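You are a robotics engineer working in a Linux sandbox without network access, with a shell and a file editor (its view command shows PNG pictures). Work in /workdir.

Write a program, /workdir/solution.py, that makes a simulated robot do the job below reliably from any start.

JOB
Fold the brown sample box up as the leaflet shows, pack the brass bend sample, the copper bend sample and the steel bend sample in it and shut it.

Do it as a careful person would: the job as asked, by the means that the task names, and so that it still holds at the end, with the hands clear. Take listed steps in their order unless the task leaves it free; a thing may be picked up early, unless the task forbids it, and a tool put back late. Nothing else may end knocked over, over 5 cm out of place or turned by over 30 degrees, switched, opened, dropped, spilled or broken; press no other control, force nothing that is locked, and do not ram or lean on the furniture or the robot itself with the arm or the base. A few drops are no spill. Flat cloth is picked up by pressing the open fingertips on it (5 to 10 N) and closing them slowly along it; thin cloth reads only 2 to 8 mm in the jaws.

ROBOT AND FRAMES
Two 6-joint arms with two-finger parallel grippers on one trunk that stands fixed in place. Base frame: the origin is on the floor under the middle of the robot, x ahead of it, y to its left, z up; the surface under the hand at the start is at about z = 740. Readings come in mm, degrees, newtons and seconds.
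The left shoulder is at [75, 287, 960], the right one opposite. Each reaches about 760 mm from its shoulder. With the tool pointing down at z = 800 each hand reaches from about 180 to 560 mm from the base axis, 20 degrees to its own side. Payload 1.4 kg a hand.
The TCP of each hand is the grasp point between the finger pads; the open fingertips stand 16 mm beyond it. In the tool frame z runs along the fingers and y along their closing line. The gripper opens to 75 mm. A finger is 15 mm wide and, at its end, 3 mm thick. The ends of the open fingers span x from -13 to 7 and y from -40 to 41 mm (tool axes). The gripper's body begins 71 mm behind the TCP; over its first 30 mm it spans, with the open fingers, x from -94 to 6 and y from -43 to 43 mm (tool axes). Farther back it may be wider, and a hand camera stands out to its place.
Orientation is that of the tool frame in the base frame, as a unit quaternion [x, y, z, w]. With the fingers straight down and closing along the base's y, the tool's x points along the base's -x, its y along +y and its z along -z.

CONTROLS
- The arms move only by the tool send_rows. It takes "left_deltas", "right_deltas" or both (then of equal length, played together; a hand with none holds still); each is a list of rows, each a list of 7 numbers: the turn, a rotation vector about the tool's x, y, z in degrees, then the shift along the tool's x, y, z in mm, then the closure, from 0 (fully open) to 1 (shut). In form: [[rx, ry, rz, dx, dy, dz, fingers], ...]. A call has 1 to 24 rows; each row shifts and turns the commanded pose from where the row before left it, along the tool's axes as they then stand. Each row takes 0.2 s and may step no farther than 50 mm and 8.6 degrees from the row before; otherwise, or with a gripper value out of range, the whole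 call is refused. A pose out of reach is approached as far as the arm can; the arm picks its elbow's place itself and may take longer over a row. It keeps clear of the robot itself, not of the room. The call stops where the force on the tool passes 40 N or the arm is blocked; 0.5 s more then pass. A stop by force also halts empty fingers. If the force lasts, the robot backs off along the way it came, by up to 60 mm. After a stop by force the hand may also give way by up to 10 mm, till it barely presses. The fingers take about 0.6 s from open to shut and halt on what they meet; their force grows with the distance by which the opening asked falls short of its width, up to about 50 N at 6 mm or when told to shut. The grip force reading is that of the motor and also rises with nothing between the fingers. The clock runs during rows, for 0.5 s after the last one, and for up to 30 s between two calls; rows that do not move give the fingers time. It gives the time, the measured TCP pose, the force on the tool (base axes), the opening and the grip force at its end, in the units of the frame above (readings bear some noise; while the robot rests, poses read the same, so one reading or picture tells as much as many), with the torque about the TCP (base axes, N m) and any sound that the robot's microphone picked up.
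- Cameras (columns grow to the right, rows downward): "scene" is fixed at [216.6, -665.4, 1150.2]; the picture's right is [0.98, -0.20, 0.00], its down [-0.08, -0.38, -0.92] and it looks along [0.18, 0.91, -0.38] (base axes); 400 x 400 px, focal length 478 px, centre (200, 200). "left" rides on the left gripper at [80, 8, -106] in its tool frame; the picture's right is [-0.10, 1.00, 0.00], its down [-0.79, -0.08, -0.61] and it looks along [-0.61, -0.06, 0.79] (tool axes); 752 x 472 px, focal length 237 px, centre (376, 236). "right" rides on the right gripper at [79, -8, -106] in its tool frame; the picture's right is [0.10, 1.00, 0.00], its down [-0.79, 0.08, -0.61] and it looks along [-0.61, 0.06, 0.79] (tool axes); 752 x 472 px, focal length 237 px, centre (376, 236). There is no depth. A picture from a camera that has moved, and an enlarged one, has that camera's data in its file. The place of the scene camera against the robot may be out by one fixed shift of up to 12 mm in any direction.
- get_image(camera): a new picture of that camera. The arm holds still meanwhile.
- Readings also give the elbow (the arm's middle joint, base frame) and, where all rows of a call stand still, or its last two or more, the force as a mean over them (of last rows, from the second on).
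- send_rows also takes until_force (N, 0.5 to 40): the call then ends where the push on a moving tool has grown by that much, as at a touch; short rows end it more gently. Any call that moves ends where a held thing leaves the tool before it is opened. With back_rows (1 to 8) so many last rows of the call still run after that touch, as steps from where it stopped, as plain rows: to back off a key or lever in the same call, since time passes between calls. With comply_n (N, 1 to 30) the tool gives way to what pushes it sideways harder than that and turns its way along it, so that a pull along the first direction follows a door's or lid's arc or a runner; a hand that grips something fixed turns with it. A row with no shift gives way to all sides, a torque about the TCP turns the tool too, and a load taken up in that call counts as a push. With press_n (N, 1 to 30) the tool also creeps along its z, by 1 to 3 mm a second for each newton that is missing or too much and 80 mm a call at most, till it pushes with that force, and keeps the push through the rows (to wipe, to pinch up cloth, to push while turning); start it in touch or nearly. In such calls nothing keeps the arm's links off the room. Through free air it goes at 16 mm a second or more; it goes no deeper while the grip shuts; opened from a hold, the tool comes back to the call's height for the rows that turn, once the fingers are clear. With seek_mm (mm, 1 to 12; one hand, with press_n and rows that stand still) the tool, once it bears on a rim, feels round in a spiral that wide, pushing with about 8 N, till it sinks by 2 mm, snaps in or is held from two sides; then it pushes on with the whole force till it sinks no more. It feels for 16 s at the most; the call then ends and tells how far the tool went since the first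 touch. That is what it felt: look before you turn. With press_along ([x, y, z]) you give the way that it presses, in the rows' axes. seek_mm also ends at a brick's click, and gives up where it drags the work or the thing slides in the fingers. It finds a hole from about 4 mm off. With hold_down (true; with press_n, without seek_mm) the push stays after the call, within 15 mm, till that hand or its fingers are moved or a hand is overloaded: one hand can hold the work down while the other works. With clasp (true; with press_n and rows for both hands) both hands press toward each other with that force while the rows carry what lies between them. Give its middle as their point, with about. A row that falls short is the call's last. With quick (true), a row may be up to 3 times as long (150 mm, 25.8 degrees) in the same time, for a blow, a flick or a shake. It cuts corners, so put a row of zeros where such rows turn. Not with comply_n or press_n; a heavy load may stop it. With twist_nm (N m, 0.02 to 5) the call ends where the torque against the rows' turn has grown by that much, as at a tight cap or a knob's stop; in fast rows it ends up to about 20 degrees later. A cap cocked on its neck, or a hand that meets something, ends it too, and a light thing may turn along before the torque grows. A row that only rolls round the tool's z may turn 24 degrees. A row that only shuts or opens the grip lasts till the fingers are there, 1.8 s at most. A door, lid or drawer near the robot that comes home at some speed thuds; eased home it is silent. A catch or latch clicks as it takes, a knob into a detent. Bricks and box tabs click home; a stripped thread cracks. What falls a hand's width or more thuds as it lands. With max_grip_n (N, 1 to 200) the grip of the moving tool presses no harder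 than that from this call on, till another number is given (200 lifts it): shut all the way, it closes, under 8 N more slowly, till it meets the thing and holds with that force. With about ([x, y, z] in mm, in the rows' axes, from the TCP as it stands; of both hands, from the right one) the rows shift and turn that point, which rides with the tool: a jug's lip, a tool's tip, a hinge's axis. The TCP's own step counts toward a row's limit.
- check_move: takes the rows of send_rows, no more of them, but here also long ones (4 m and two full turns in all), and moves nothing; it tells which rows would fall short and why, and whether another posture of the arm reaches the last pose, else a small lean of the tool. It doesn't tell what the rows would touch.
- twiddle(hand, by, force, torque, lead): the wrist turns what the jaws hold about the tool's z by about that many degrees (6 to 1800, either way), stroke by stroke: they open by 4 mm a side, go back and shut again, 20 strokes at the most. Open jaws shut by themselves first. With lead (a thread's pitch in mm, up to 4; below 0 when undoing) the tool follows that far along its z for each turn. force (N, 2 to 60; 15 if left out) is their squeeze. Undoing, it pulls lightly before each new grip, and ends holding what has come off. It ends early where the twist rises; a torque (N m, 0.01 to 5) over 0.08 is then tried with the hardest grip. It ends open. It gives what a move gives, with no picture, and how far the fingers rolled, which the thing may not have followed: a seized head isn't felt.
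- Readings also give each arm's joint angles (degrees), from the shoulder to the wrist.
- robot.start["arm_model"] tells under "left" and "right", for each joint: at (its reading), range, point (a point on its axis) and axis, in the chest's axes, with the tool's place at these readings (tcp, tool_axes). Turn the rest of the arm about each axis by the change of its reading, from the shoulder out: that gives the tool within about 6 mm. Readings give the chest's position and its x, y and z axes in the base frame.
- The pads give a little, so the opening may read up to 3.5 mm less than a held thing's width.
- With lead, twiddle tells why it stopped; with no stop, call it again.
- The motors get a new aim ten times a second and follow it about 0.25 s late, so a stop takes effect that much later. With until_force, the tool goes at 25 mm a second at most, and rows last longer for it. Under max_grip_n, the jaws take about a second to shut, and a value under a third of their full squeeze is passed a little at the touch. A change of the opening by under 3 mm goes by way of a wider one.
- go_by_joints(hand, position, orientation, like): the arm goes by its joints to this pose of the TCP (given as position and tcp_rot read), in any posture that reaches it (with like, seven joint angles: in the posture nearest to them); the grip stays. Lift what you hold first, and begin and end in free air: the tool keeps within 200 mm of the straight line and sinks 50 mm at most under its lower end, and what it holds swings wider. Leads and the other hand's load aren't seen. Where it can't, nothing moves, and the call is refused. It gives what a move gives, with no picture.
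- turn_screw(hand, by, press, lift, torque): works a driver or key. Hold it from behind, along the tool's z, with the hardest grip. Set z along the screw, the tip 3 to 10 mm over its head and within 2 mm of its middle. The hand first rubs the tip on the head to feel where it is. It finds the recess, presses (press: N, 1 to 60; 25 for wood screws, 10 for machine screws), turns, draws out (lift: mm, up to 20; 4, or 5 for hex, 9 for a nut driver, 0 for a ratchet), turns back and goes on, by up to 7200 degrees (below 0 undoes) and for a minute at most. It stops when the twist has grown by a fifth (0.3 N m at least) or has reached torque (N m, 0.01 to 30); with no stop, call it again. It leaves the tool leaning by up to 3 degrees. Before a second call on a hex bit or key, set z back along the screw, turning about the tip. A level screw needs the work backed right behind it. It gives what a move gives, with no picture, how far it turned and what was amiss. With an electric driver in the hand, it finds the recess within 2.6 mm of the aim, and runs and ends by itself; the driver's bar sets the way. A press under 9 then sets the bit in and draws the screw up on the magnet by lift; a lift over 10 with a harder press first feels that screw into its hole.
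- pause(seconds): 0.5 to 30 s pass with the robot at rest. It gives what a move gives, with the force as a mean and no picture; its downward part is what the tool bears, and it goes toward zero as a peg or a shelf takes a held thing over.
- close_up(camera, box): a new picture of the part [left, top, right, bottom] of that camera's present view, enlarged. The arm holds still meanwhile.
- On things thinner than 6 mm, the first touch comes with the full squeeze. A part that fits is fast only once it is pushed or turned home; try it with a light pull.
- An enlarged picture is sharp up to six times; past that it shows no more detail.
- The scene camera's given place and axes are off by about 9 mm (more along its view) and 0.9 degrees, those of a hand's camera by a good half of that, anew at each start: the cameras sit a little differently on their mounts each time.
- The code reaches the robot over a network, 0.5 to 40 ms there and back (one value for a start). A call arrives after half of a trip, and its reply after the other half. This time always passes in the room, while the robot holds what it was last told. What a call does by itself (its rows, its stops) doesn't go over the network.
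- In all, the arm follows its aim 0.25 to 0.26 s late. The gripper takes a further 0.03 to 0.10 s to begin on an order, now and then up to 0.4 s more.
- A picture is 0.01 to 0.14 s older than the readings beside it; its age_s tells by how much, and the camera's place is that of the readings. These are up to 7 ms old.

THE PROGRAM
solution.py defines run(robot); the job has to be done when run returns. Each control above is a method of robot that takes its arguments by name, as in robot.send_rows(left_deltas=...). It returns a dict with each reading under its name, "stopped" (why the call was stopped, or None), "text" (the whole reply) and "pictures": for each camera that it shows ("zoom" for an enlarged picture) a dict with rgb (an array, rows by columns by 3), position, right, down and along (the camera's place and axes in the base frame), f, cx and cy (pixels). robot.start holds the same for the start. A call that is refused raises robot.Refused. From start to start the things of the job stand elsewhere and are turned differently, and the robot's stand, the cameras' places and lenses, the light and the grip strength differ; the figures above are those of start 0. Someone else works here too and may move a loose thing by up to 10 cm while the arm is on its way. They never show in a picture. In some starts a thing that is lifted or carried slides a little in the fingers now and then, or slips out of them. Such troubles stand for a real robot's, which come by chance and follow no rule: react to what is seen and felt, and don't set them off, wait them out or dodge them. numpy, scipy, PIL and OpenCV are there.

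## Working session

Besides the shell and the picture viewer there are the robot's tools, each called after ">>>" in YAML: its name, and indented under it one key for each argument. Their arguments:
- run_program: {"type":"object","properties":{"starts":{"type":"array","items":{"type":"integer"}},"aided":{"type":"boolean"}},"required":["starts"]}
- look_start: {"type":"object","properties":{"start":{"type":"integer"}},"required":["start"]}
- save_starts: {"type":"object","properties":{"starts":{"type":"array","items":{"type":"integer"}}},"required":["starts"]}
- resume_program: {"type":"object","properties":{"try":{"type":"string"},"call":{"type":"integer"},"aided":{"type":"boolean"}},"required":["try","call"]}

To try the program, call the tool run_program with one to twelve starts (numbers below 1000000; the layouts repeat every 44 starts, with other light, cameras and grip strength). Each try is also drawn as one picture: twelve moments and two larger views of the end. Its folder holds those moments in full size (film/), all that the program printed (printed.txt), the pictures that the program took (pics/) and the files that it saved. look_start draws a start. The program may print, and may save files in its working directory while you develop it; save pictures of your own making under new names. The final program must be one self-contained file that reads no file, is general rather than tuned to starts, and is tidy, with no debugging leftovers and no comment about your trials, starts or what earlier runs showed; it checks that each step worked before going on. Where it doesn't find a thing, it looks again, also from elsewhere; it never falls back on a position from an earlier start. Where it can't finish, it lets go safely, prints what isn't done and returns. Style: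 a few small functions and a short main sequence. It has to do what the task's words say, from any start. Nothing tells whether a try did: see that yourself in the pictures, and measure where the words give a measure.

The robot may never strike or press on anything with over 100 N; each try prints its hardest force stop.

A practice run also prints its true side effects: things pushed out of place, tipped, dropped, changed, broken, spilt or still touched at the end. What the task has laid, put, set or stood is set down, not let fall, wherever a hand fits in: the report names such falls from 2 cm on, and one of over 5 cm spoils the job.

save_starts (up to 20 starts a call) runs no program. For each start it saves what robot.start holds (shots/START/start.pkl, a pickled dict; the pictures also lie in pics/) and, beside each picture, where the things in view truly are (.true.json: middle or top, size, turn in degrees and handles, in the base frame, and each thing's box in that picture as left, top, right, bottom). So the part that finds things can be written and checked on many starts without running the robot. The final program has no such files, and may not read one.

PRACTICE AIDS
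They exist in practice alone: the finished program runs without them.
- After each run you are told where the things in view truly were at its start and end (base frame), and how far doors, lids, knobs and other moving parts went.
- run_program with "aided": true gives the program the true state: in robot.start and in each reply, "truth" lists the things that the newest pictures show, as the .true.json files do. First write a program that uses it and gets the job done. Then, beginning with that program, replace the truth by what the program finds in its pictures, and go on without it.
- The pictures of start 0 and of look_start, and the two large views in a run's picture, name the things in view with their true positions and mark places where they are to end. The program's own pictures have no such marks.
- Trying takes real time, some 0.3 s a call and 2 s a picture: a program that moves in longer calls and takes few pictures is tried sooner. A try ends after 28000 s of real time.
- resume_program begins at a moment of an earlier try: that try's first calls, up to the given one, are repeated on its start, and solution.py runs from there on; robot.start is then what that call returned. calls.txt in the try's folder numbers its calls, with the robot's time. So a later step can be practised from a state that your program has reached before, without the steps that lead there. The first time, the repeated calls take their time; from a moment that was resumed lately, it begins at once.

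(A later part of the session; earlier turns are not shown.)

```bash
cd /workdir && cat src/e_look.py src/i_main.py; cat dev/hooks.py dev/y2.py
```

```text
# ---------------------------------------------------------------- looking round

def look(rig, arm, goal=None, ranges=None):
    """Takes a picture, from a new pose if one is given, and fits the estimate to it; None if it fits too poorly."""
    if goal is not None:
        rig.fly(arm, goal, hold=2)
    picture = rig.picture(arm)
    if arm.gap > 73:
        arm.brightest = np.maximum(arm.brightest, picture.rgb[..., :2].max(2))
    before = rig.state.copy(), rig.cov.copy()
    good, bad = fit_box(rig, arm, picture, ranges)
    if good > 3 * bad + 20:
        return picture
    glimpsed = good > 22
    fits = [(15, before), (good - bad + 10, (rig.state.copy(), rig.cov))]
    rig.state[:], rig.cov = before[0], before[1].copy()
    place = search_box(rig, arm, picture, [np.arange(-120, 121, 8)] * 2, np.arange(-40, 41, 4))
    rig.loosen(*(40, 10) if arm.calibrated else (0, 0))
    good, bad = fit_box(rig, arm, picture, ranges, place)
    _, best = max(fits + [(good - bad, (rig.state.copy(), rig.cov))], key=lambda fit: fit[0])
    rig.state[:], rig.cov = best
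    if best is before and arm.calibrated and not glimpsed:
        raise Trouble('the box is not to be seen')
    return None if best is before else picture


def park(rig, arm):
    """Takes a hand up and out to its own side, open."""
    goal = tool_pose((300, 380 if arm is rig.left else -330, TABLE + 195))
    if np.linalg.norm((goal - arm.goal)[:3, 3]) > 20:
        if at(arm.goal, TIP)[2] < TABLE + 65:
            rig.lift(arm, TABLE + 70 - at(arm.goal, TIP)[2])
        arm.opening, arm.point = 75, TIP
        rig.fly(arm, goal)


def sight(rig, arm, goal):
    """A picture from a pose, and where the camera then is."""
    arm.opening, arm.point = 75, TIP
    rig.fly(arm, goal, hold=2)
    return rig.picture(arm), arm.view(rig.state[arm.slots])


def find_box(rig):
    """Starts the estimate afresh from a picture of the whole table, taken from elsewhere after each mishap."""
    rig.forget(np.arange(len(FIRST_GUESS)), FIRST_GUESS, FIRST_DOUBT)
    for arm in (rig.left, rig.right):
        arm.calibrated = False
        arm.relax()
    park(rig, rig.right)
    picture, _ = sight(rig, rig.left, tool_pose((270 + 15 * rig.mishaps, 110 + 70 * sin(120 * rig.mishaps), TABLE + 240)))
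    rig.state[PLACE] = search_box(rig, rig.left, picture, (np.arange(-200, 201, 16), np.arange(-250, 251, 16)), np.arange(-90, 91, 6))
    fit_box(rig, rig.left, picture, place=rig.state[PLACE])


# place of the fingertips in the box frame, yaw, roll and pitch
VIEWS = {'left': [((-20, 0, 130), 0, 0, 10), ((-20, 60, 70), -90, 15, 0), ((20, 40, 70), -90, -20, -10),
                  ((0, 230, 70), -80, 0, 0), ((0, 200, 70), 0, -15, 10)],
         'right': [((0, -60, 120), 10, 0, 0), ((-20, -60, 60), 70, -15, 0), ((20, -40, 60), 0, -35, 5),
                   ((20, -110, 60), 0, 15, -10), ((-30, -60, 70), -40, -10, 0)]}


def calibrate(rig, arm):
    """Learns an arm's errors from pictures of the blank."""
    picture = None
    for place, yaw, *lean in VIEWS[arm.name]:
        spot = at(rig.box, place)
        bearing = arm.bearing(spot)
        x, y = arm.toward(spot, min(arm.distance(spot), 570))
        goal = tool_pose((max(x, 290), y, spot[2]), np.clip(yaw + rig.state[PLACE[2]], bearing - 95, bearing + 95), *lean)
        with contextlib.suppress(OutOfReach):
            picture = look(rig, arm, arm.leaned(goal)) or picture
    if picture is None:
        raise Trouble('the box is not to be seen')
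    fit_fingertips(rig, arm, picture)
    arm.calibrated = True


def look_round(rig, arm, places):
    sights = [sight(rig, arm, arm.leaned(tool_pose((x, y, TABLE + 170), yaw))) for x, y, yaw in places]
    park(rig, arm)
    return sights


LEFT_VIEWS = [(380, 400, 0), (300, 250, 0), (400, 130, -20)]
RIGHT_VIEWS = [(400, 40, 20), (300, -80, 60), (480, -130, 10), (330, -230, 0), (470, -290, -20), (300, -330, 0)]
CELL = 4
GRID = np.moveaxis(np.mgrid[120:860:CELL, -560:700:CELL], 0, -1).astype(float)


def disc(radius):
    return cv2.getStructuringElement(cv2.MORPH_ELLIPSE, (2 * int(radius) + 1,) * 2)


def hull_of(mask):
    if not mask.any():
        raise Trouble('a picture does not show what it should')
    return cv2.fillConvexPoly(np.zeros(mask.shape, np.uint8), cv2.convexHull(cv2.findNonZero(mask.astype(np.uint8))), 1)


def opened(mask, radius):
    return cv2.morphologyEx(mask.astype(np.uint8), cv2.MORPH_OPEN, disc(radius))


def small_parts(mask):
    _, labels, boxes, _ = cv2.connectedComponentsWithStats(mask.astype(np.uint8), connectivity=4)
    return boxes[labels, 2:4].max(2) * CELL < 110


def largest(mask):
    labels = cv2.connectedComponents(mask.astype(np.uint8))[1]
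    return labels == np.bincount(labels.ravel(), minlength=2)[1:].argmax() + 1


def depth_in(mask):
    """How far each cell lies inside a region; below zero outside it."""
    inner, outer = (cv2.distanceTransform((mask == side).astype(np.uint8), cv2.DIST_L2, 5) for side in (1, 0))
    return CELL * (inner - outer - 0.5 * np.sign(inner - outer))


class Table:
    """Where the table is, and how far it is free of the leaflet and whatever else stands at its back.

    The table's rim is green too, so a place counts as its top only if there is green under it as well.
    """

    def __init__(self, rig, sights):
        green, under, white = (np.array([picture.from_above(view, getattr(picture, layer), GRID, height) > 0.5 for picture, view in sights])
                               for layer, height in (('table', 0), ('table', -30), ('white', 0)))
        cells = np.clip((at(inv(rig.box), np.insert(GRID, 2, TABLE, -1))[..., :2] + (140, 200)) * 4, 0, (1119, 2199)).astype(int)
        blank = cv2.dilate(LABELS[cells[..., 1], cells[..., 0]], disc(1)) > 0
        seen = largest(opened(green.any(0) | blank, 2))
        self.top = depth_in(hull_of(seen & (green & under).any(0) & ~blank))
        free = seen & (blank | (green.sum(0) > white.sum(0)))
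        for sample in rig.samples.values():
            free |= np.linalg.norm(GRID - sample[:2], axis=2) < 42
        free = cv2.morphologyEx(free.astype(np.uint8), cv2.MORPH_CLOSE, disc(2))
        self.free = depth_in(opened((free == 0) & (self.top > 8) & (GRID[..., 0] > 420), 2) == 0)

    @staticmethod
    def read(layer, places):
        return map_coordinates(layer, np.moveaxis((places[..., :2] - GRID[0, 0]) / CELL, -1, 0), order=1, mode='nearest')


# name: its width, and its place in the tray
SAMPLES = {'copper': (50, (28, 4)), 'brass': (32, (-32, -22)), 'steel': (36, (-32, 29))}


def spot_sample(name, sights, allowed):
    """The place where pictures best show a small patch of a metal's colour with table or card all round it, or None."""
    ring = (disc(12) - np.pad(disc(9), 3)).astype(np.float32)
    score, seen = 0, 0.5
    for picture, view in sights:
        metal, ground = (picture.from_above(view, layer, GRID, 10) for layer in (picture.metal(name), picture.table | picture.card))
        seen += cv2.GaussianBlur(np.maximum(metal, ground), (0, 0), 3)
        metal[~small_parts(metal > 0.5) & ~small_parts(opened(metal > 0.5, 3))] *= 0.1
        score += cv2.GaussianBlur(metal, (0, 0), 3) * np.clip((cv2.filter2D(ground, -1, ring / ring.sum()) - 0.55) / 0.35, 0, 1)
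    score *= allowed / seen
    return np.r_[GRID.reshape(-1, 2)[score.argmax()], 0] if score.max() > 0.1 else None


def sample_pose(name, picture, view, guess):
    """A sample's middle, and the direction of its length, along which most of its edges run."""
    grid = np.moveaxis(np.mgrid[-50:51, -50:51], 0, -1) + guess[:2]
    metal = opened(picture.from_above(view, picture.metal(name), grid, 13) > 0.5, 1) * np.pad(disc(44), 6)
    body = hull_of(largest(cv2.morphologyEx(metal, cv2.MORPH_CLOSE, disc(7))))
    dx, dy = np.gradient(picture.from_above(view, np.log(picture.rgb.sum(2)), grid, 13))
    edges = (dx + 1j * dy)[cv2.dilate(body, disc(2)) > 0]
    weight, way = np.minimum(abs(edges), 0.15) ** 2, np.angle(edges)
    yaw = np.angle((weight * np.exp(4j * way)).sum()) / 4
    across = (weight * np.cos(2 * (way - yaw))).sum() > 0
    return np.r_[grid[body > 0].mean(0), math.degrees(yaw) + 90 * across]


def survey(rig):
    """Finds the blank, learns the arms' errors from it, maps the table and finds the samples."""
    find_box(rig)
    calibrate(rig, rig.left)
    sights = look_round(rig, rig.left, LEFT_VIEWS)
    calibrate(rig, rig.right)
    sights += look_round(rig, rig.right, RIGHT_VIEWS)
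    found = {name: spot_sample(name, sights, GRID[..., 1] < 400) for name in SAMPLES}
    rig.samples = {name: place for name, place in found.items() if place is not None}
    rig.table = Table(rig, sights)


def find_sample(rig, name):
    """Looks closely at a sample; where it isn't, looks over the whole table for it."""
    arm, allowed = rig.right, (rig.table.free > 0) & (rig.table.top > 0) & (GRID[..., 1] < 400)
    park(rig, rig.left)
    for _ in range(4):
        guess = rig.samples.pop(name, None)
        guess = spot_sample(name, look_round(rig, arm, RIGHT_VIEWS), allowed) if guess is None else guess
        if guess is None:
            continue
        x, y = arm.toward(guess, np.clip(arm.distance(guess) + 45, 270, 520))
        picture, view = sight(rig, arm, arm.leaned(tool_pose((max(x, 240), y, TABLE + 85), arm.bearing(guess))))
        place = spot_sample(name, [(picture, view)], allowed & (np.linalg.norm(GRID - guess[:2], axis=2) < 140))
        if place is not None:
            rig.samples[name] = sample_pose(name, picture, view, place)
            if np.linalg.norm((place - guess)[:2]) < 30:
                return rig.samples[name]
    raise Trouble(f'the {name} sample is not to be seen')


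# ---------------------------------------------------------------- the job

def withdraw(rig, arm):
    """Lets go of the card and draws the fingers out along their length."""
    arm.relax()
    if at(arm.goal, TIP)[2] < TABLE + 150:
        arm.opening = min(arm.gap + 14, 75) if arm.gap > 2 else 0
        rig.play({arm: [arm.goal] * 3})
        rig.back_out(arm, 55)


def recover(rig):
    """Puts a carried sample back, takes both hands clear and finds the box again."""
    if rig.carried is not None:
        with contextlib.suppress(Trouble):
            rig.right.relax()
            rig.lift(rig.right, max(1, TABLE + 80 - at(rig.right.goal, TIP)[2]))
            put(rig, rig.carried, 75)
    for action, arm in itertools.product((withdraw, park), (rig.right, rig.left)):
        with contextlib.suppress(Trouble):
            action(rig, arm)
    with contextlib.suppress(Trouble):
        rig.loosen(8, 4)
        overlook(rig)


def attempt(rig, step):
    """Does a step, which goes on from what it finds, and tries again after a mishap."""
    for rig.mishaps in range(6):
        try:
            step(rig)
            return True
        except (Trouble, rig.robot.Refused) as trouble:
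            print(f'{step.__name__}: {trouble}')
            trace(rig)
            recover(rig)
    return False


STEPS = [survey, raise_sides, fold_front_ears, roll_front, fold_back_ears, pack_samples, crease_lid, shut_box]


def run(robot):
    rig = Rig(robot)
    left_to_do = list(STEPS)
    while left_to_do and attempt(rig, left_to_do[0]):
        left_to_do.pop(0)
    for arm in (rig.right, rig.left):
        with contextlib.suppress(Trouble, robot.Refused):
            park(rig, arm)
    if left_to_do:
        print('Not done:', ', '.join(step.__name__.replace('_', ' ') for step in left_to_do))


# ================================================================ development only
import pickle, time
np.set_printoptions(precision=1, suppress=True, linewidth=220)
_print = print
def print(*a):
    with open('out.txt', 'a') as f: _print(*a, file=f)
TRUE = {'near': 'left', 'far': 'right'}
def true_name(n): return 'brown sample box ' + {'tuck': 'lid flap', 'near wing': 'left lid wing', 'far wing': 'right lid wing'}.get(n, ' '.join(TRUE.get(w, w) for w in n.split()))
CAP = 1800
class Spy:
    def __init__(s, robot):
        s.r, s.start, s.Refused, s.calls, s.log, s.rig, s.last, s.truth = robot, robot.start, robot.Refused, 0, [], None, robot.start, {}
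        s.truth.update({t['name']: t for t in robot.start.get('truth') or []})
    def __getattr__(s, n):
        def call(**k):
            r = getattr(s.r, n)(**k); s.calls += 1
            if n == 'check_move': return r
            assert r.get('clock', 0) < CAP, 'time'
            s.truth.update({t['name']: t for t in r.get('truth') or []})
            e = dict(kind=n, call=s.calls, state=s.rig.state.copy(), opt={a: b for a, b in k.items() if 'deltas' not in a}, true={a: s.truth[true_name(a)]['now'] for a in NAMES[1:] if true_name(a) in s.truth}, tbox=s.truth.get('brown sample box'))
            if n in ('get_image', 'close_up'):
                p = dict(list(r['pictures'].values())[0]); p['rgb'] = cv2.imencode('.jpg', p['rgb'], [cv2.IMWRITE_JPEG_QUALITY, 96, cv2.IMWRITE_JPEG_SAMPLING_FACTOR, 0x111111])[1]; e['pic'] = p; e['cov'] = s.rig.cov.astype(np.float32)
            else:
                s.last = r
                odd = [l[:110] for l in r['text'].split('\n') if re.search('click|thud|sound|hear|stopped in|reach', l)]
                if odd: print('!!', r['clock'], *odd)
            e['r'] = {a: v for a, v in s.last.items() if a not in ('pictures', 'text', 'truth', 'arm_model')}
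            e['arms'] = {h.name: dict(goal=h.goal, point=h.point, push=h.push, ordered=h.ordered, opening=h.opening) for h in (s.rig.left, s.rig.right)}
            s.log.append(e); return r
        return call
    def now(s, n): return s.truth.get(true_name(n), {}).get('now', np.nan)
def ab(n): return ''.join(w[0] for w in n.split()).upper() + ('g' if 'wing' in n else '')
SHOWN = {}
def angles(rig, least=1.5):
    new = {n: rig.robot.now(n) for n in NAMES[1:] if abs(rig.robot.now(n) - SHOWN.get(n, 0)) > least}; SHOWN.update(new)
    return ' '.join('%s=%.0f' % (ab(n), a) for n, a in new.items())
LINE = []
def note(what, rig, arm, name, tag):
    z = (inv(rig.box) @ arm.pose)[:3, 2]
    if tag == 'land': LINE[:] = ['%.0f %s %.0f' % (rig.robot.last['clock'], name, rig.robot.now(name))]
    elif tag == 'end':
        print(*LINE, '-> %.0f (seen %.0f)' % (rig.robot.now(name), rig.angle(name)), rig.state[PLACE].round().astype(int))
    else: LINE.append('g%.0f/%.0fN:%.0f' % (arm.gap, arm.grip, rig.robot.now(name)))
_fit_box = fit_box
def fit_box(rig, eye, picture, *a, **k):
    before = (inv(rig.box) @ eye.pose)[:3, 3] if hasattr(eye, 'pose') else 0
    r = _fit_box(rig, eye, picture, *a, **k)
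    if hasattr(eye, 'pose') and (VERBOSE or r[0] < 3 * r[1] + 20): print('  look', eye.name, r, (inv(rig.box) @ eye.pose)[:3, 3] - before, rig.state[PLACE])
    return r
VERBOSE = False
def ckpt(rig, name):
    spy = rig.robot; rig.robot = None; pickle.dump((rig, spy.calls, spy.truth), open(name + '.ck', 'wb')) if False else None
    d = {k: (v if k not in ('left', 'right', 'scene') else None) for k, v in vars(rig).items()}
    arms = {h.name: {k: v for k, v in vars(h).items() if k not in ('chain', 'state')} for h in (rig.left, rig.right)}
    start = {k: v for k, v in (rig.first if hasattr(rig, 'first') else spy.start).items()}
    d['table'] = rig.table and vars(rig.table)
    d.pop('first', None); pickle.dump((d, arms, spy.calls, spy.truth, start), open(name + '.ck', 'wb')); rig.robot = spy; print('CKPT', name, spy.calls)
def begin(robot, path=None):
    spy = Spy(robot)
    if path:
        d, arms, spy.calls, spy.truth, start = pickle.load(open('/workdir/runs/' + path + '.ck', 'rb')); spy.start = start
    rig = Rig(spy); spy.rig = rig; rig.first = spy.start
    if path:
        rig.state[:] = d.pop('state'); vars(rig).update({k: v for k, v in d.items() if v is not None})
        for h in (rig.left, rig.right): vars(h).update(arms[h.name])
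        for h in (rig.left, rig.right): h.calibrated = True
        if rig.table: t = Table.__new__(Table); vars(t).update(rig.table); rig.table = t
    return rig
def guarded(rig, f):
    import traceback
    try: f(rig)
    except (Trouble, AssertionError) as e: print('GAVE UP', e)
    finally: pickle.dump(dict(log=rig.robot.log, start=rig.first), open('log.pkl', 'wb'))
def rep(rig, arm, tag=''):
    print('%.0f' % rig.robot.last['clock'], tag, arm.name[0], '%.0f,%.0f,%.0f' % tuple(rig.where(arm)), 'F%.0f,%.0f,%.0f' % tuple(-(np.array(rig.robot.last[arm.name + '_ft_force']) @ rig.box[:3, :3])), 'g%.0f/%.0f' % (arm.gap, arm.grip), angles(rig))
def peek(rig, half=150, c=(0, 0, 30)):
    p = Picture(rig.first['pictures']['scene']); X = at(inv(p.given) @ rig.box, c); x = p.pixels(X); k = half * p.f / X[2]
    rig.robot.close_up(camera='scene', box=[int(np.clip(v, 0, 400)) for v in (x[0] - k, x[1] - k, x[0] + k, x[1] + k)])
def note2(rig, arm, name, height): print('%.0f take' % rig.robot.last['clock'], name, 'h%.0f g%.0f' % (height, arm.gap))
def tbox(rig): t = rig.robot.truth.get('brown sample box'); return vec(*t['centre'][:2], t['yaw']) if t else vec(0, 0, 0)
_find_sample, _drag, _rake = find_sample, drag, rake
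def find_sample(rig, name):
    p = _find_sample(rig, name); t = rig.robot.truth.get(name + ' bend sample')
    if t:
        e = np.r_[p[:2] - t['centre'][:2] - (rig.state[PLACE] - tbox(rig))[:2], (p[2] - t['yaw'] + 90) % 180 - 90]
        if VERBOSE or abs(e).max() > 6 or t['tilt'] > 10: print('  saw', name, p.round(), 'err', e.round(), 'tilt', t['tilt'])
    return p
def drag(rig, target):
    a = rig.state[PLACE]; _drag(rig, target); print('%.0f drag' % rig.robot.last['clock'], a.round(), '>', target, '=', rig.state[PLACE].round(), tbox(rig))
def rake(rig, name, spot): print('%.0f rake' % rig.robot.last['clock'], name, rig.samples[name].round(), spot.round()); _rake(rig, name, spot)
_tow = tow
def tow(rig, target):
    a = rig.state[PLACE]; _tow(rig, target); print('%.0f tow' % rig.robot.last['clock'], a.round(), '>', target, '=', rig.state[PLACE].round())
def trace(rig):
    import traceback, sys
    print('   at %.0f' % rig.robot.last['clock'], '>'.join(f.name + ':%d' % f.lineno for f in traceback.extract_tb(sys.exc_info()[2])[1:] if f.name not in ('send', 'play', 'go')), rig.state[PLACE].round(), angles(rig))
    assert rig.mishaps < PATIENCE
PATIENCE = 2
def steps(first, last):
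    def job(rig):
        angles(rig)
        for step in STEPS[first:last + 1]:
            assert attempt(rig, step); ckpt(rig, step.__name__)
    return job
def run(robot): guarded(begin(robot), steps(0, 7))
```

```bash
cd /workdir && sh dev/mk2 y2 >/dev/null 2>&1; python3 -m py_compile solution.py && cp solution.py dev/sol_077.py
```

```text
(no output)
```

>>> run_program:
  starts: [2,3,9,16,18,10,12,13,14,19,20,21]
  aided: true

```text
start 2: the program ran to its end; ended at 836 s after 921 calls; force stops 0; side effects: sample box front is still touched; sample box inner is still touched; picture: runs/077_start2/film.png
truly, at the start (base frame, mm): brown sample box middle [380.0, -23.0, 741.0], turned 35.0 degrees; brass bend sample middle [658.0, -166.0, 749.0], turned -63.0 degrees; brown sample box inside top [379.0, -21.0, 743.0], turned 35.0 degrees; copper bend sample middle [608.0, -285.0, 749.0], turned 27.0 degrees; steel bend sample middle [381.0, -221.0, 751.0], turned -172.0 degrees; brown sample box left back ear middle [232.0, 7.0, 741.0], turned to 0.0 degrees (shut 90.0, open 0.0); brown sample box back wall middle [317.0, 67.0, 741.0], turned to -0.0 degrees (shut 90.0, open 0.0); brown sample box left front ear middle [358.0, -173.0, 741.0], turned to -0.0 degrees (shut 90.0, open 0.0); brown sample box left side middle [294.0, -83.0, 741.0], turned to -0.0 degrees (shut 90.0, open 0.0); brown sample box left lid wing middle [178.0, 101.0, 741.0], turned to -0.0 degrees (shut 90.0, open 0.0); brown sample box lid middle [257.0, 153.0, 741.0], turned to -0.0 degrees (shut 90.0, open 0.0); brown sample box inner wall middle [476.0, -159.0, 741.0], turned to -0.0 degrees (shut 90.0, open 0.0); brown sample box right back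 ear middle [403.0, 127.0, 741.0], turned to 0.0 degrees (shut 90.0, open 0.0); brown sample box wall top middle [460.0, -136.0, 741.0], turned to -0.0 degrees (shut 90.0, open 0.0); brown sample box front wall middle [443.0, -112.0, 741.0], turned to -0.0 degrees (shut 90.0, open 0.0); brown sample box right lid wing middle [332.0, 210.0, 741.0], turned to 0.0 degrees (shut 90.0, open 0.0)
truly, at the end (base frame, mm): brown sample box middle [421.0, 32.0, 742.0], turned -6.0 degrees; brass bend sample middle [658.0, -166.0, 749.0], turned -63.0 degrees; brown sample box inside top [421.0, 33.0, 743.0], turned -6.0 degrees; copper bend sample middle [608.0, -285.0, 749.0], turned 27.0 degrees; steel bend sample middle [389.0, -270.0, 749.0], turned -174.0 degrees; brown sample box inner wall middle [413.0, -46.0, 769.0], turned to 101.3 degrees (shut 90.0, open 0.0); brown sample box wall top middle [413.0, -49.0, 793.0], turned to 79.0 degrees (shut 90.0, open 0.0); brown sample box front wall middle [413.0, -52.0, 767.0], turned to 89.7 degrees (shut 90.0, open 0.0); brown sample box left front ear middle [363.0, -44.0, 768.0], turned to 89.6 degrees (shut 90.0, open 0.0); brown sample box right front ear middle [463.0, -54.0, 768.0], turned to 89.6 degrees (shut 90.0, open 0.0); brown sample box right back ear middle [480.0, 100.0, 768.0], turned to 103.4 degrees (shut 90.0, open 0.0); brown sample box left side middle [342.0, 39.0, 767.0], turned to 88.7 degrees (shut 90.0, open 0.0); brown sample box back wall middle [431.0, 141.0, 742.0], turned to 0.0 degrees (shut 90.0, open 0.0); brown sample box right side middle [500.0, 24.0, 767.0], turned to 88.6 degrees (shut 90.0, open 0.0); brown sample box left back ear middle [378.0, 117.0, 768.0], turned to 90.4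 degrees (shut 90.0, open 0.0); brown sample box lid middle [442.0, 245.0, 742.0], turned to -0.0 degrees (shut 90.0, open 0.0)
truly, parts that move: brown sample box left back ear turns from 90 (shut) to 0 (open) degrees: 0 at the start, -6.2 to 172 on the way, 90.4 at the end; brown sample box back wall turns from 90 (shut) to 0 (open) degrees: -0 at the start, -0.3 to 2.3 on the way, 0 at the end; brown sample box left front ear turns from 90 (shut) to 0 (open) degrees: -0 at the start, -6.3 to 163.1 on the way, 89.6 at the end; brown sample box left side turns from 90 (shut) to 0 (open) degrees: -0 at the start, -0.1 to 138.2 on the way, 88.7 at the end; brown sample box left lid wing turns from 90 (shut) to 0 (open) degrees: -0 at the start, -0 to 0.1 on the way, 0.1 at the end; brown sample box lid turns from 90 (shut) to 0 (open) degrees: -0 at the start, -0.4 to 0.1 on the way, -0 at the end; brown sample box inner wall turns from 90 (shut) to 0 (open) degrees: -0 at the start, -0 to 108.4 on the way, 101.3 at the end; brown sample box right back ear turns from 90 (shut) to 0 (open) degrees: 0 at the start, -6.9 to 172 on the way, 103.4 at the end

start 3: the program ran to its end; ended at 1209 s after 1390 calls; force stops 2, the hardest at 40 N; side effects: sample box inner is still touched; picture: runs/077_start3/film.png
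truly, at the start (base frame, mm): brown sample box middle [336.0, 87.0, 742.0], turned 22.0 degrees; brass bend sample middle [468.0, -285.0, 749.0], turned -171.0 degrees; brown sample box inside top [335.0, 88.0, 743.0], turned 22.0 degrees; copper bend sample middle [278.0, -209.0, 749.0], turned -46.0 degrees; steel bend sample middle [255.0, -308.0, 749.0], turned -121.0 degrees; brown sample box left side middle [239.0, 47.0, 742.0], turned to -0.0 degrees (shut 90.0, open 0.0); brown sample box left front ear middle [281.0, -55.0, 742.0], turned to 0.0 degrees (shut 90.0, open 0.0); brown sample box front wall middle [377.0, -15.0, 742.0], turned to 0.0 degrees (shut 90.0, open 0.0); brown sample box wall top middle [388.0, -42.0, 742.0], turned to 0.0 degrees (shut 90.0, open 0.0); brown sample box inner wall middle [399.0, -68.0, 742.0], turned to 0.0 degrees (shut 90.0, open 0.0); brown sample box left back ear middle [197.0, 148.0, 742.0], turned to -0.0 degrees (shut 90.0, open 0.0); brown sample box back wall middle [294.0, 188.0, 742.0], turned to -0.1 degrees (shut 90.0, open 0.0); brown sample box right side middle [432.0, 127.0, 742.0], turned to -0.0 degrees (shut 90.0, open 0.0); brown sample box right front ear middle [474.0, 25.0, 742.0], turned to 0.0 degrees (shut 90.0, open 0.0); brown sample box right back ear middle [390.0, 228.0, 742.0], turned to -0.0 degrees (shut 90.0, open 0.0); brown sample box left lid wing middle [165.0, 252.0, 741.0], turned to 0.0 degrees (shut 90.0, open 0.0)
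truly, at the end (base frame, mm): brown sample box middle [411.0, 35.0, 741.0], turned 6.0 degrees; brass bend sample middle [386.0, 13.0, 752.0], turned -177.0 degrees; brown sample box inside top [410.0, 37.0, 743.0], turned 6.0 degrees; copper bend sample middle [435.0, 42.0, 752.0], turned 6.0 degrees; steel bend sample middle [381.0, 58.0, 752.0], turned -174.0 degrees; brown sample box inner wall middle [418.0, -40.0, 796.0], turned to 46.8 degrees (shut 90.0, open 0.0); brown sample box wall top middle [421.0, -67.0, 791.0], turned to 60.9 degrees (shut 90.0, open 0.0); brown sample box front wall middle [420.0, -59.0, 765.0], turned to 66.7 degrees (shut 90.0, open 0.0); brown sample box left front ear middle [361.0, -39.0, 771.0], turned to 113.1 degrees (shut 90.0, open 0.0); brown sample box right front ear middle [474.0, -27.0, 771.0], turned to 115.2 degrees (shut 90.0, open 0.0); brown sample box left side middle [328.0, 27.0, 767.0], turned to 81.2 degrees (shut 90.0, open 0.0); brown sample box right side middle [493.0, 43.0, 767.0], turned to 80.8 degrees (shut 90.0, open 0.0); brown sample box left back ear middle [348.0, 107.0, 771.0], turned to 95.4 degrees (shut 90.0, open 0.0); brown sample box right back ear middle [458.0, 114.0, 771.0], turned to 102.9 degrees (shut 90.0, open 0.0); brown sample box back wall middle [400.0, 144.0, 741.0], turned to -0.0 degrees (shut 90.0, open 0.0); brown sample box lid flap middle [379.0, 348.0, 742.0], turned to 0.4 degrees (shut 90.0, open 0.0)
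truly, parts that move: brown sample box left side turns from 90 (shut) to 0 (open) degrees: -0 at the start, -0 to 139.8 on the way, 81.2 at the end; brown sample box left front ear turns from 90 (shut) to 0 (open) degrees: 0 at the start, -9.7 to 158 on the way, 113.1 at the end; brown sample box front wall turns from 90 (shut) to 0 (open) degrees: 0 at the start, -0.1 to 91.2 on the way, 66.7 at the end; brown sample box wall top turns from 90 (shut) to 0 (open) degrees: 0 at the start, 0 to 79.3 on the way, 60.9 at the end; brown sample box inner wall turns from 90 (shut) to 0 (open) degrees: 0 at the start, 0 to 111.5 on the way, 46.8 at the end; brown sample box left back ear turns from 90 (shut) to 0 (open) degrees: -0 at the start, -9.7 to 172 on the way, 95.4 at the end; brown sample box back wall turns from 90 (shut) to 0 (open) degrees: -0.1 at the start, -0.7 to 2.1 on the way, -0 at the end; brown sample box right side turns from 90 (shut) to 0 (open) degrees: -0 at the start, -0 to 137.1 on the way, 80.8 at the end

start 9: the program ran to its end; ended at 807 s after 870 calls; force stops 0; side effects: sample box front is still touched; sample box inner is still touched; picture: runs/077_start9/film.png
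truly, at the start (base frame, mm): brown sample box middle [310.0, 189.0, 742.0], turned -2.0 degrees; brass bend sample middle [350.0, -127.0, 749.0], turned 131.0 degrees; brown sample box inside top [310.0, 191.0, 743.0], turned -2.0 degrees; copper bend sample middle [329.0, -218.0, 749.0], turned -175.0 degrees; steel bend sample middle [446.0, -138.0, 749.0], turned -102.0 degrees; brown sample box inner wall middle [304.0, 22.0, 742.0], turned to 0.0 degrees (shut 90.0, open 0.0); brown sample box wall top middle [305.0, 51.0, 742.0], turned to 0.0 degrees (shut 90.0, open 0.0); brown sample box front wall middle [306.0, 79.0, 742.0], turned to 0.0 degrees (shut 90.0, open 0.0); brown sample box left front ear middle [201.0, 83.0, 742.0], turned to 0.0 degrees (shut 90.0, open 0.0); brown sample box left side middle [205.0, 193.0, 742.0], turned to -0.0 degrees (shut 90.0, open 0.0); brown sample box right front ear middle [410.0, 75.0, 742.0], turned to 0.0 degrees (shut 90.0, open 0.0); brown sample box right side middle [415.0, 185.0, 742.0], turned to -0.0 degrees (shut 90.0, open 0.0); brown sample box back wall middle [314.0, 299.0, 742.0], turned to -0.1 degrees (shut 90.0, open 0.0); brown sample box left back ear middle [210.0, 302.0, 742.0], turned to -0.0 degrees (shut 90.0, open 0.0); brown sample box right back ear middle [419.0, 294.0, 742.0], turned to -0.0 degrees (shut 90.0, open 0.0); brown sample box lid middle [318.0, 403.0, 741.0], turned to 0.1 degrees (shut 90.0, open 0.0)
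truly, at the end (base frame, mm): brown sample box middle [411.0, 43.0, 741.0], turned -5.0 degrees; brass bend sample middle [410.0, -211.0, 749.0], turned -166.0 degrees; brown sample box inside top [411.0, 45.0, 743.0], turned -5.0 degrees; copper bend sample middle [329.0, -218.0, 749.0], turned -175.0 degrees; steel bend sample middle [492.0, -179.0, 749.0], turned -165.0 degrees; brown sample box wall top middle [405.0, -37.0, 793.0], turned to 80.1 degrees (shut 90.0, open 0.0); brown sample box inner wall middle [405.0, -34.0, 768.0], turned to 100.3 degrees (shut 90.0, open 0.0); brown sample box front wall middle [404.0, -41.0, 767.0], turned to 89.6 degrees (shut 90.0, open 0.0); brown sample box left front ear middle [355.0, -33.0, 768.0], turned to 89.6 degrees (shut 90.0, open 0.0); brown sample box right front ear middle [455.0, -42.0, 768.0], turned to 89.6 degrees (shut 90.0, open 0.0); brown sample box right back ear middle [469.0, 113.0, 768.0], turned to 103.4 degrees (shut 90.0, open 0.0); brown sample box left side middle [332.0, 50.0, 767.0], turned to 88.7 degrees (shut 90.0, open 0.0); brown sample box back wall middle [420.0, 153.0, 742.0], turned to 0.0 degrees (shut 90.0, open 0.0); brown sample box left back ear middle [367.0, 128.0, 768.0], turned to 90.5 degrees (shut 90.0, open 0.0); brown sample box right side middle [491.0, 37.0, 767.0], turned to 88.7 degrees (shut 90.0, open 0.0); brown sample box lid middle [429.0, 257.0, 742.0], turned to -0.0 degrees (shut 90.0, open 0.0)
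truly, parts that move: brown sample box inner wall turns from 90 (shut) to 0 (open) degrees: 0 at the start, 0 to 110.4 on the way, 100.3 at the end; brown sample box wall top turns from 90 (shut) to 0 (open) degrees: 0 at the start, 0 to 98.5 on the way, 80.1 at the end; brown sample box front wall turns from 90 (shut) to 0 (open) degrees: 0 at the start, -0.1 to 91.2 on the way, 89.6 at the end; brown sample box left front ear turns from 90 (shut) to 0 (open) degrees: 0 at the start, -7.6 to 161.3 on the way, 89.6 at the end; brown sample box left side turns from 90 (shut) to 0 (open) degrees: -0 at the start, -0 to 138.9 on the way, 88.7 at the end; brown sample box right front ear turns from 90 (shut) to 0 (open) degrees: 0 at the start, -5.4 to 160.6 on the way, 89.6 at the end; brown sample box right side turns from 90 (shut) to 0 (open) degrees: -0 at the start, -0 to 137.6 on the way, 88.7 at the end; brown sample box back wall turns from 90 (shut) to 0 (open) degrees: -0.1 at the start, -0.3 to 2.3 on the way, 0 at the end

start 16: the program ran to its end; ended at 966 s after 1061 calls; force stops 0; side effects: sample box front is still touched; sample box inner is still touched; picture: runs/077_start16/film.png
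truly, at the start (base frame, mm): brown sample box middle [503.0, 272.0, 742.0], turned 12.0 degrees; brass bend sample middle [364.0, 7.0, 749.0], turned 12.0 degrees; brown sample box inside top [502.0, 273.0, 743.0], turned 12.0 degrees; copper bend sample middle [494.0, -77.0, 749.0], turned -78.0 degrees; steel bend sample middle [399.0, -71.0, 749.0], turned -86.0 degrees; brown sample box left side middle [401.0, 249.0, 742.0], turned to -0.0 degrees (shut 90.0, open 0.0); brown sample box left back ear middle [377.0, 356.0, 742.0], turned to -0.0 degrees (shut 90.0, open 0.0); brown sample box left front ear middle [424.0, 142.0, 742.0], turned to 0.0 degrees (shut 90.0, open 0.0); brown sample box back wall middle [479.0, 379.0, 742.0], turned to -0.1 degrees (shut 90.0, open 0.0); brown sample box front wall middle [526.0, 164.0, 742.0], turned to 0.0 degrees (shut 90.0, open 0.0); brown sample box left lid wing middle [364.0, 464.0, 741.0], turned to 0.0 degrees (shut 90.0, open 0.0); brown sample box wall top middle [533.0, 136.0, 742.0], turned to 0.0 degrees (shut 90.0, open 0.0); brown sample box inner wall middle [539.0, 108.0, 742.0], turned to 0.0 degrees (shut 90.0, open 0.0); brown sample box lid middle [457.0, 481.0, 741.0], turned to 0.1 degrees (shut 90.0, open 0.0); brown sample box right side middle [605.0, 294.0, 742.0], turned to -0.0 degrees (shut 90.0, open 0.0); brown sample box right back ear middle [582.0, 401.0, 742.0], turned to -0.0 degrees (shut 90.0, open 0.0)
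truly, at the end (base frame, mm): brown sample box middle [423.0, 18.0, 742.0], turned -8.0 degrees; brass bend sample middle [518.0, -160.0, 749.0], turned 18.0 degrees; brown sample box inside top [423.0, 20.0, 743.0], turned -8.0 degrees; copper bend sample middle [596.0, -180.0, 749.0], turned -167.0 degrees; steel bend sample middle [330.0, -116.0, 749.0], turned -146.0 degrees; brown sample box inner wall middle [412.0, -59.0, 769.0], turned to 104.3 degrees (shut 90.0, open 0.0); brown sample box wall top middle [411.0, -62.0, 793.0], turned to 76.0 degrees (shut 90.0, open 0.0); brown sample box front wall middle [411.0, -65.0, 767.0], turned to 89.7 degrees (shut 90.0, open 0.0); brown sample box left front ear middle [362.0, -55.0, 768.0], turned to 89.6 degrees (shut 90.0, open 0.0); brown sample box right front ear middle [461.0, -69.0, 768.0], turned to 89.6 degrees (shut 90.0, open 0.0); brown sample box right back ear middle [485.0, 84.0, 768.0], turned to 103.4 degrees (shut 90.0, open 0.0); brown sample box left side middle [344.0, 30.0, 767.0], turned to 88.6 degrees (shut 90.0, open 0.0); brown sample box back wall middle [438.0, 127.0, 742.0], turned to 0.0 degrees (shut 90.0, open 0.0); brown sample box left back ear middle [383.0, 103.0, 768.0], turned to 95.7 degrees (shut 90.0, open 0.0); brown sample box right side middle [502.0, 7.0, 767.0], turned to 88.5 degrees (shut 90.0, open 0.0); brown sample box lid middle [453.0, 231.0, 742.0], turned to -0.0 degrees (shut 90.0, open 0.0)
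truly, parts that move: brown sample box left side turns from 90 (shut) to 0 (open) degrees: -0 at the start, -0 to 137.6 on the way, 88.6 at the end; brown sample box left back ear turns from 90 (shut) to 0 (open) degrees: -0 at the start, -5.3 to 172 on the way, 95.7 at the end; brown sample box left front ear turns from 90 (shut) to 0 (open) degrees: 0 at the start, -5.3 to 161.9 on the way, 89.6 at the end; brown sample box back wall turns from 90 (shut) to 0 (open) degrees: -0.1 at the start, -0.2 to 2.2 on the way, 0 at the end; brown sample box front wall turns from 90 (shut) to 0 (open) degrees: 0 at the start, -0.1 to 91.3 on the way, 89.7 at the end; brown sample box left lid wing turns from 90 (shut) to 0 (open) degrees: 0 at the start, 0 to 0.1 on the way, 0.1 at the end; brown sample box wall top turns from 90 (shut) to 0 (open) degrees: 0 at the start, 0 to 79.9 on the way, 76 at the end; brown sample box inner wall turns from 90 (shut) to 0 (open) degrees: 0 at the start, 0 to 112.2 on the way, 104.3 at the end

start 18: the program ran to its end; ended at 1004 s after 1094 calls; force stops 0; side effects: none; picture: runs/077_start18/film.png
truly, at the start (base frame, mm): brown sample box middle [521.0, 148.0, 741.0], turned 11.0 degrees; brass bend sample middle [419.0, -74.0, 749.0], turned 178.0 degrees; brown sample box inside top [521.0, 150.0, 743.0], turned 11.0 degrees; copper bend sample middle [507.0, -75.0, 751.0], turned 147.0 degrees; steel bend sample middle [727.0, -99.0, 749.0], turned 60.0 degrees; brown sample box left back ear middle [398.0, 235.0, 741.0], turned to 0.0 degrees (shut 90.0, open 0.0); brown sample box left side middle [419.0, 128.0, 741.0], turned to 0.0 degrees (shut 90.0, open 0.0); brown sample box left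 lid wing middle [387.0, 344.0, 741.0], turned to 0.0 degrees (shut 90.0, open 0.0); brown sample box back wall middle [500.0, 256.0, 741.0], turned to 0.0 degrees (shut 90.0, open 0.0); brown sample box left front ear middle [440.0, 20.0, 741.0], turned to -0.0 degrees (shut 90.0, open 0.0); brown sample box lid middle [480.0, 359.0, 741.0], turned to 0.0 degrees (shut 90.0, open 0.0); brown sample box front wall middle [543.0, 41.0, 742.0], turned to 0.0 degrees (shut 90.0, open 0.0); brown sample box wall top middle [548.0, 12.0, 742.0], turned to -0.0 degrees (shut 90.0, open 0.0); brown sample box right back ear middle [603.0, 276.0, 741.0], turned to 0.0 degrees (shut 90.0, open 0.0); brown sample box right side middle [624.0, 169.0, 742.0], turned to -0.0 degrees (shut 90.0, open 0.0); brown sample box inner wall middle [554.0, -15.0, 741.0], turned to -0.0 degrees (shut 90.0, open 0.0)
truly, at the end (base frame, mm): brown sample box middle [401.0, 151.0, 741.0], turned 5.0 degrees; brass bend sample middle [375.0, -173.0, 749.0], turned -158.0 degrees; brown sample box inside top [401.0, 153.0, 743.0], turned 5.0 degrees; copper bend sample middle [598.0, -171.0, 749.0], turned -165.0 degrees; steel bend sample middle [727.0, -99.0, 749.0], turned 60.0 degrees; brown sample box left back ear middle [305.0, 253.0, 766.0], turned to -0.6 degrees (shut 90.0, open 0.0); brown sample box left side middle [314.0, 144.0, 766.0], turned to 71.3 degrees (shut 90.0, open 0.0); brown sample box back wall middle [393.0, 261.0, 742.0], turned to 0.1 degrees (shut 90.0, open 0.0); brown sample box left front ear middle [348.0, 68.0, 775.0], turned to 93.5 degrees (shut 90.0, open 0.0); brown sample box left lid wing middle [290.0, 361.0, 742.0], turned to 0.1 degrees (shut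 90.0, open 0.0); brown sample box right back ear middle [480.0, 267.0, 766.0], turned to -0.8 degrees (shut 90.0, open 0.0); brown sample box right side middle [488.0, 158.0, 766.0], turned to 71.7 degrees (shut 90.0, open 0.0); brown sample box lid middle [384.0, 365.0, 742.0], turned to -0.2 degrees (shut 90.0, open 0.0); brown sample box right front ear middle [467.0, 73.0, 775.0], turned to 84.1 degrees (shut 90.0, open 0.0); brown sample box front wall middle [410.0, 42.0, 742.0], turned to 0.2 degrees (shut 90.0, open 0.0); brown sample box wall top middle [413.0, 13.0, 742.0], turned to 1.9 degrees (shut 90.0, open 0.0)
truly, parts that move: brown sample box left back ear turns from 90 (shut) to 0 (open) degrees: 0 at the start, -5.6 to 0.2 on the way, -0.6 at the end; brown sample box left side turns from 90 (shut) to 0 (open) degrees: 0 at the start, 0 to 137.8 on the way, 71.3 at the end; brown sample box left lid wing turns from 90 (shut) to 0 (open) degrees: 0 at the start, 0 to 0.1 on the way, 0.1 at the end; brown sample box back wall turns from 90 (shut) to 0 (open) degrees: 0 at the start, -0.1 to 0.3 on the way, 0.1 at the end; brown sample box left front ear turns from 90 (shut) to 0 (open) degrees: -0 at the start, -5.6 to 161.2 on the way, 93.5 at the end; brown sample box lid turns from 90 (shut) to 0 (open) degrees: 0 at the start, -0.3 to 0.1 on the way, -0.2 at the end; brown sample box front wall turns from 90 (shut) to 0 (open) degrees: 0 at the start, -0.1 to 0.4 on the way, 0.2 at the end; brown sample box wall top turns from 90 (shut) to 0 (open) degrees: -0 at the start, -0 to 15.1 on the way, 1.9 at the end

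start 10: the program ran to its end; ended at 1667 s after 1955 calls; force stops 1, the hardest at 40 N; side effects: none; picture: runs/077_start10/film.png
truly, at the start (base frame, mm): brown sample box middle [415.0, 276.0, 742.0], turned -7.0 degrees; brass bend sample middle [592.0, 27.0, 749.0], turned -100.0 degrees; brown sample box inside top [415.0, 278.0, 743.0], turned -7.0 degrees; copper bend sample middle [459.0, -43.0, 749.0], turned -160.0 degrees; steel bend sample middle [627.0, -51.0, 749.0], turned -106.0 degrees; brown sample box left side middle [311.0, 290.0, 742.0], turned to -0.0 degrees (shut 90.0, open 0.0); brown sample box left front ear middle [297.0, 180.0, 742.0], turned to 0.0 degrees (shut 90.0, open 0.0); brown sample box left back ear middle [325.0, 398.0, 742.0], turned to -0.0 degrees (shut 90.0, open 0.0); brown sample box front wall middle [401.0, 167.0, 742.0], turned to 0.0 degrees (shut 90.0, open 0.0); brown sample box wall top middle [397.0, 138.0, 742.0], turned to 0.0 degrees (shut 90.0, open 0.0); brown sample box back wall middle [429.0, 385.0, 742.0], turned to -0.1 degrees (shut 90.0, open 0.0); brown sample box inner wall middle [393.0, 110.0, 742.0], turned to 0.0 degrees (shut 90.0, open 0.0); brown sample box right side middle [519.0, 262.0, 742.0], turned to -0.0 degrees (shut 90.0, open 0.0); brown sample box right front ear middle [504.0, 153.0, 742.0], turned to 0.0 degrees (shut 90.0, open 0.0); brown sample box left lid wing middle [350.0, 504.0, 741.0], turned to 0.0 degrees (shut 90.0, open 0.0); brown sample box right back ear middle [533.0, 371.0, 742.0], turned to -0.0 degrees (shut 90.0, open 0.0)
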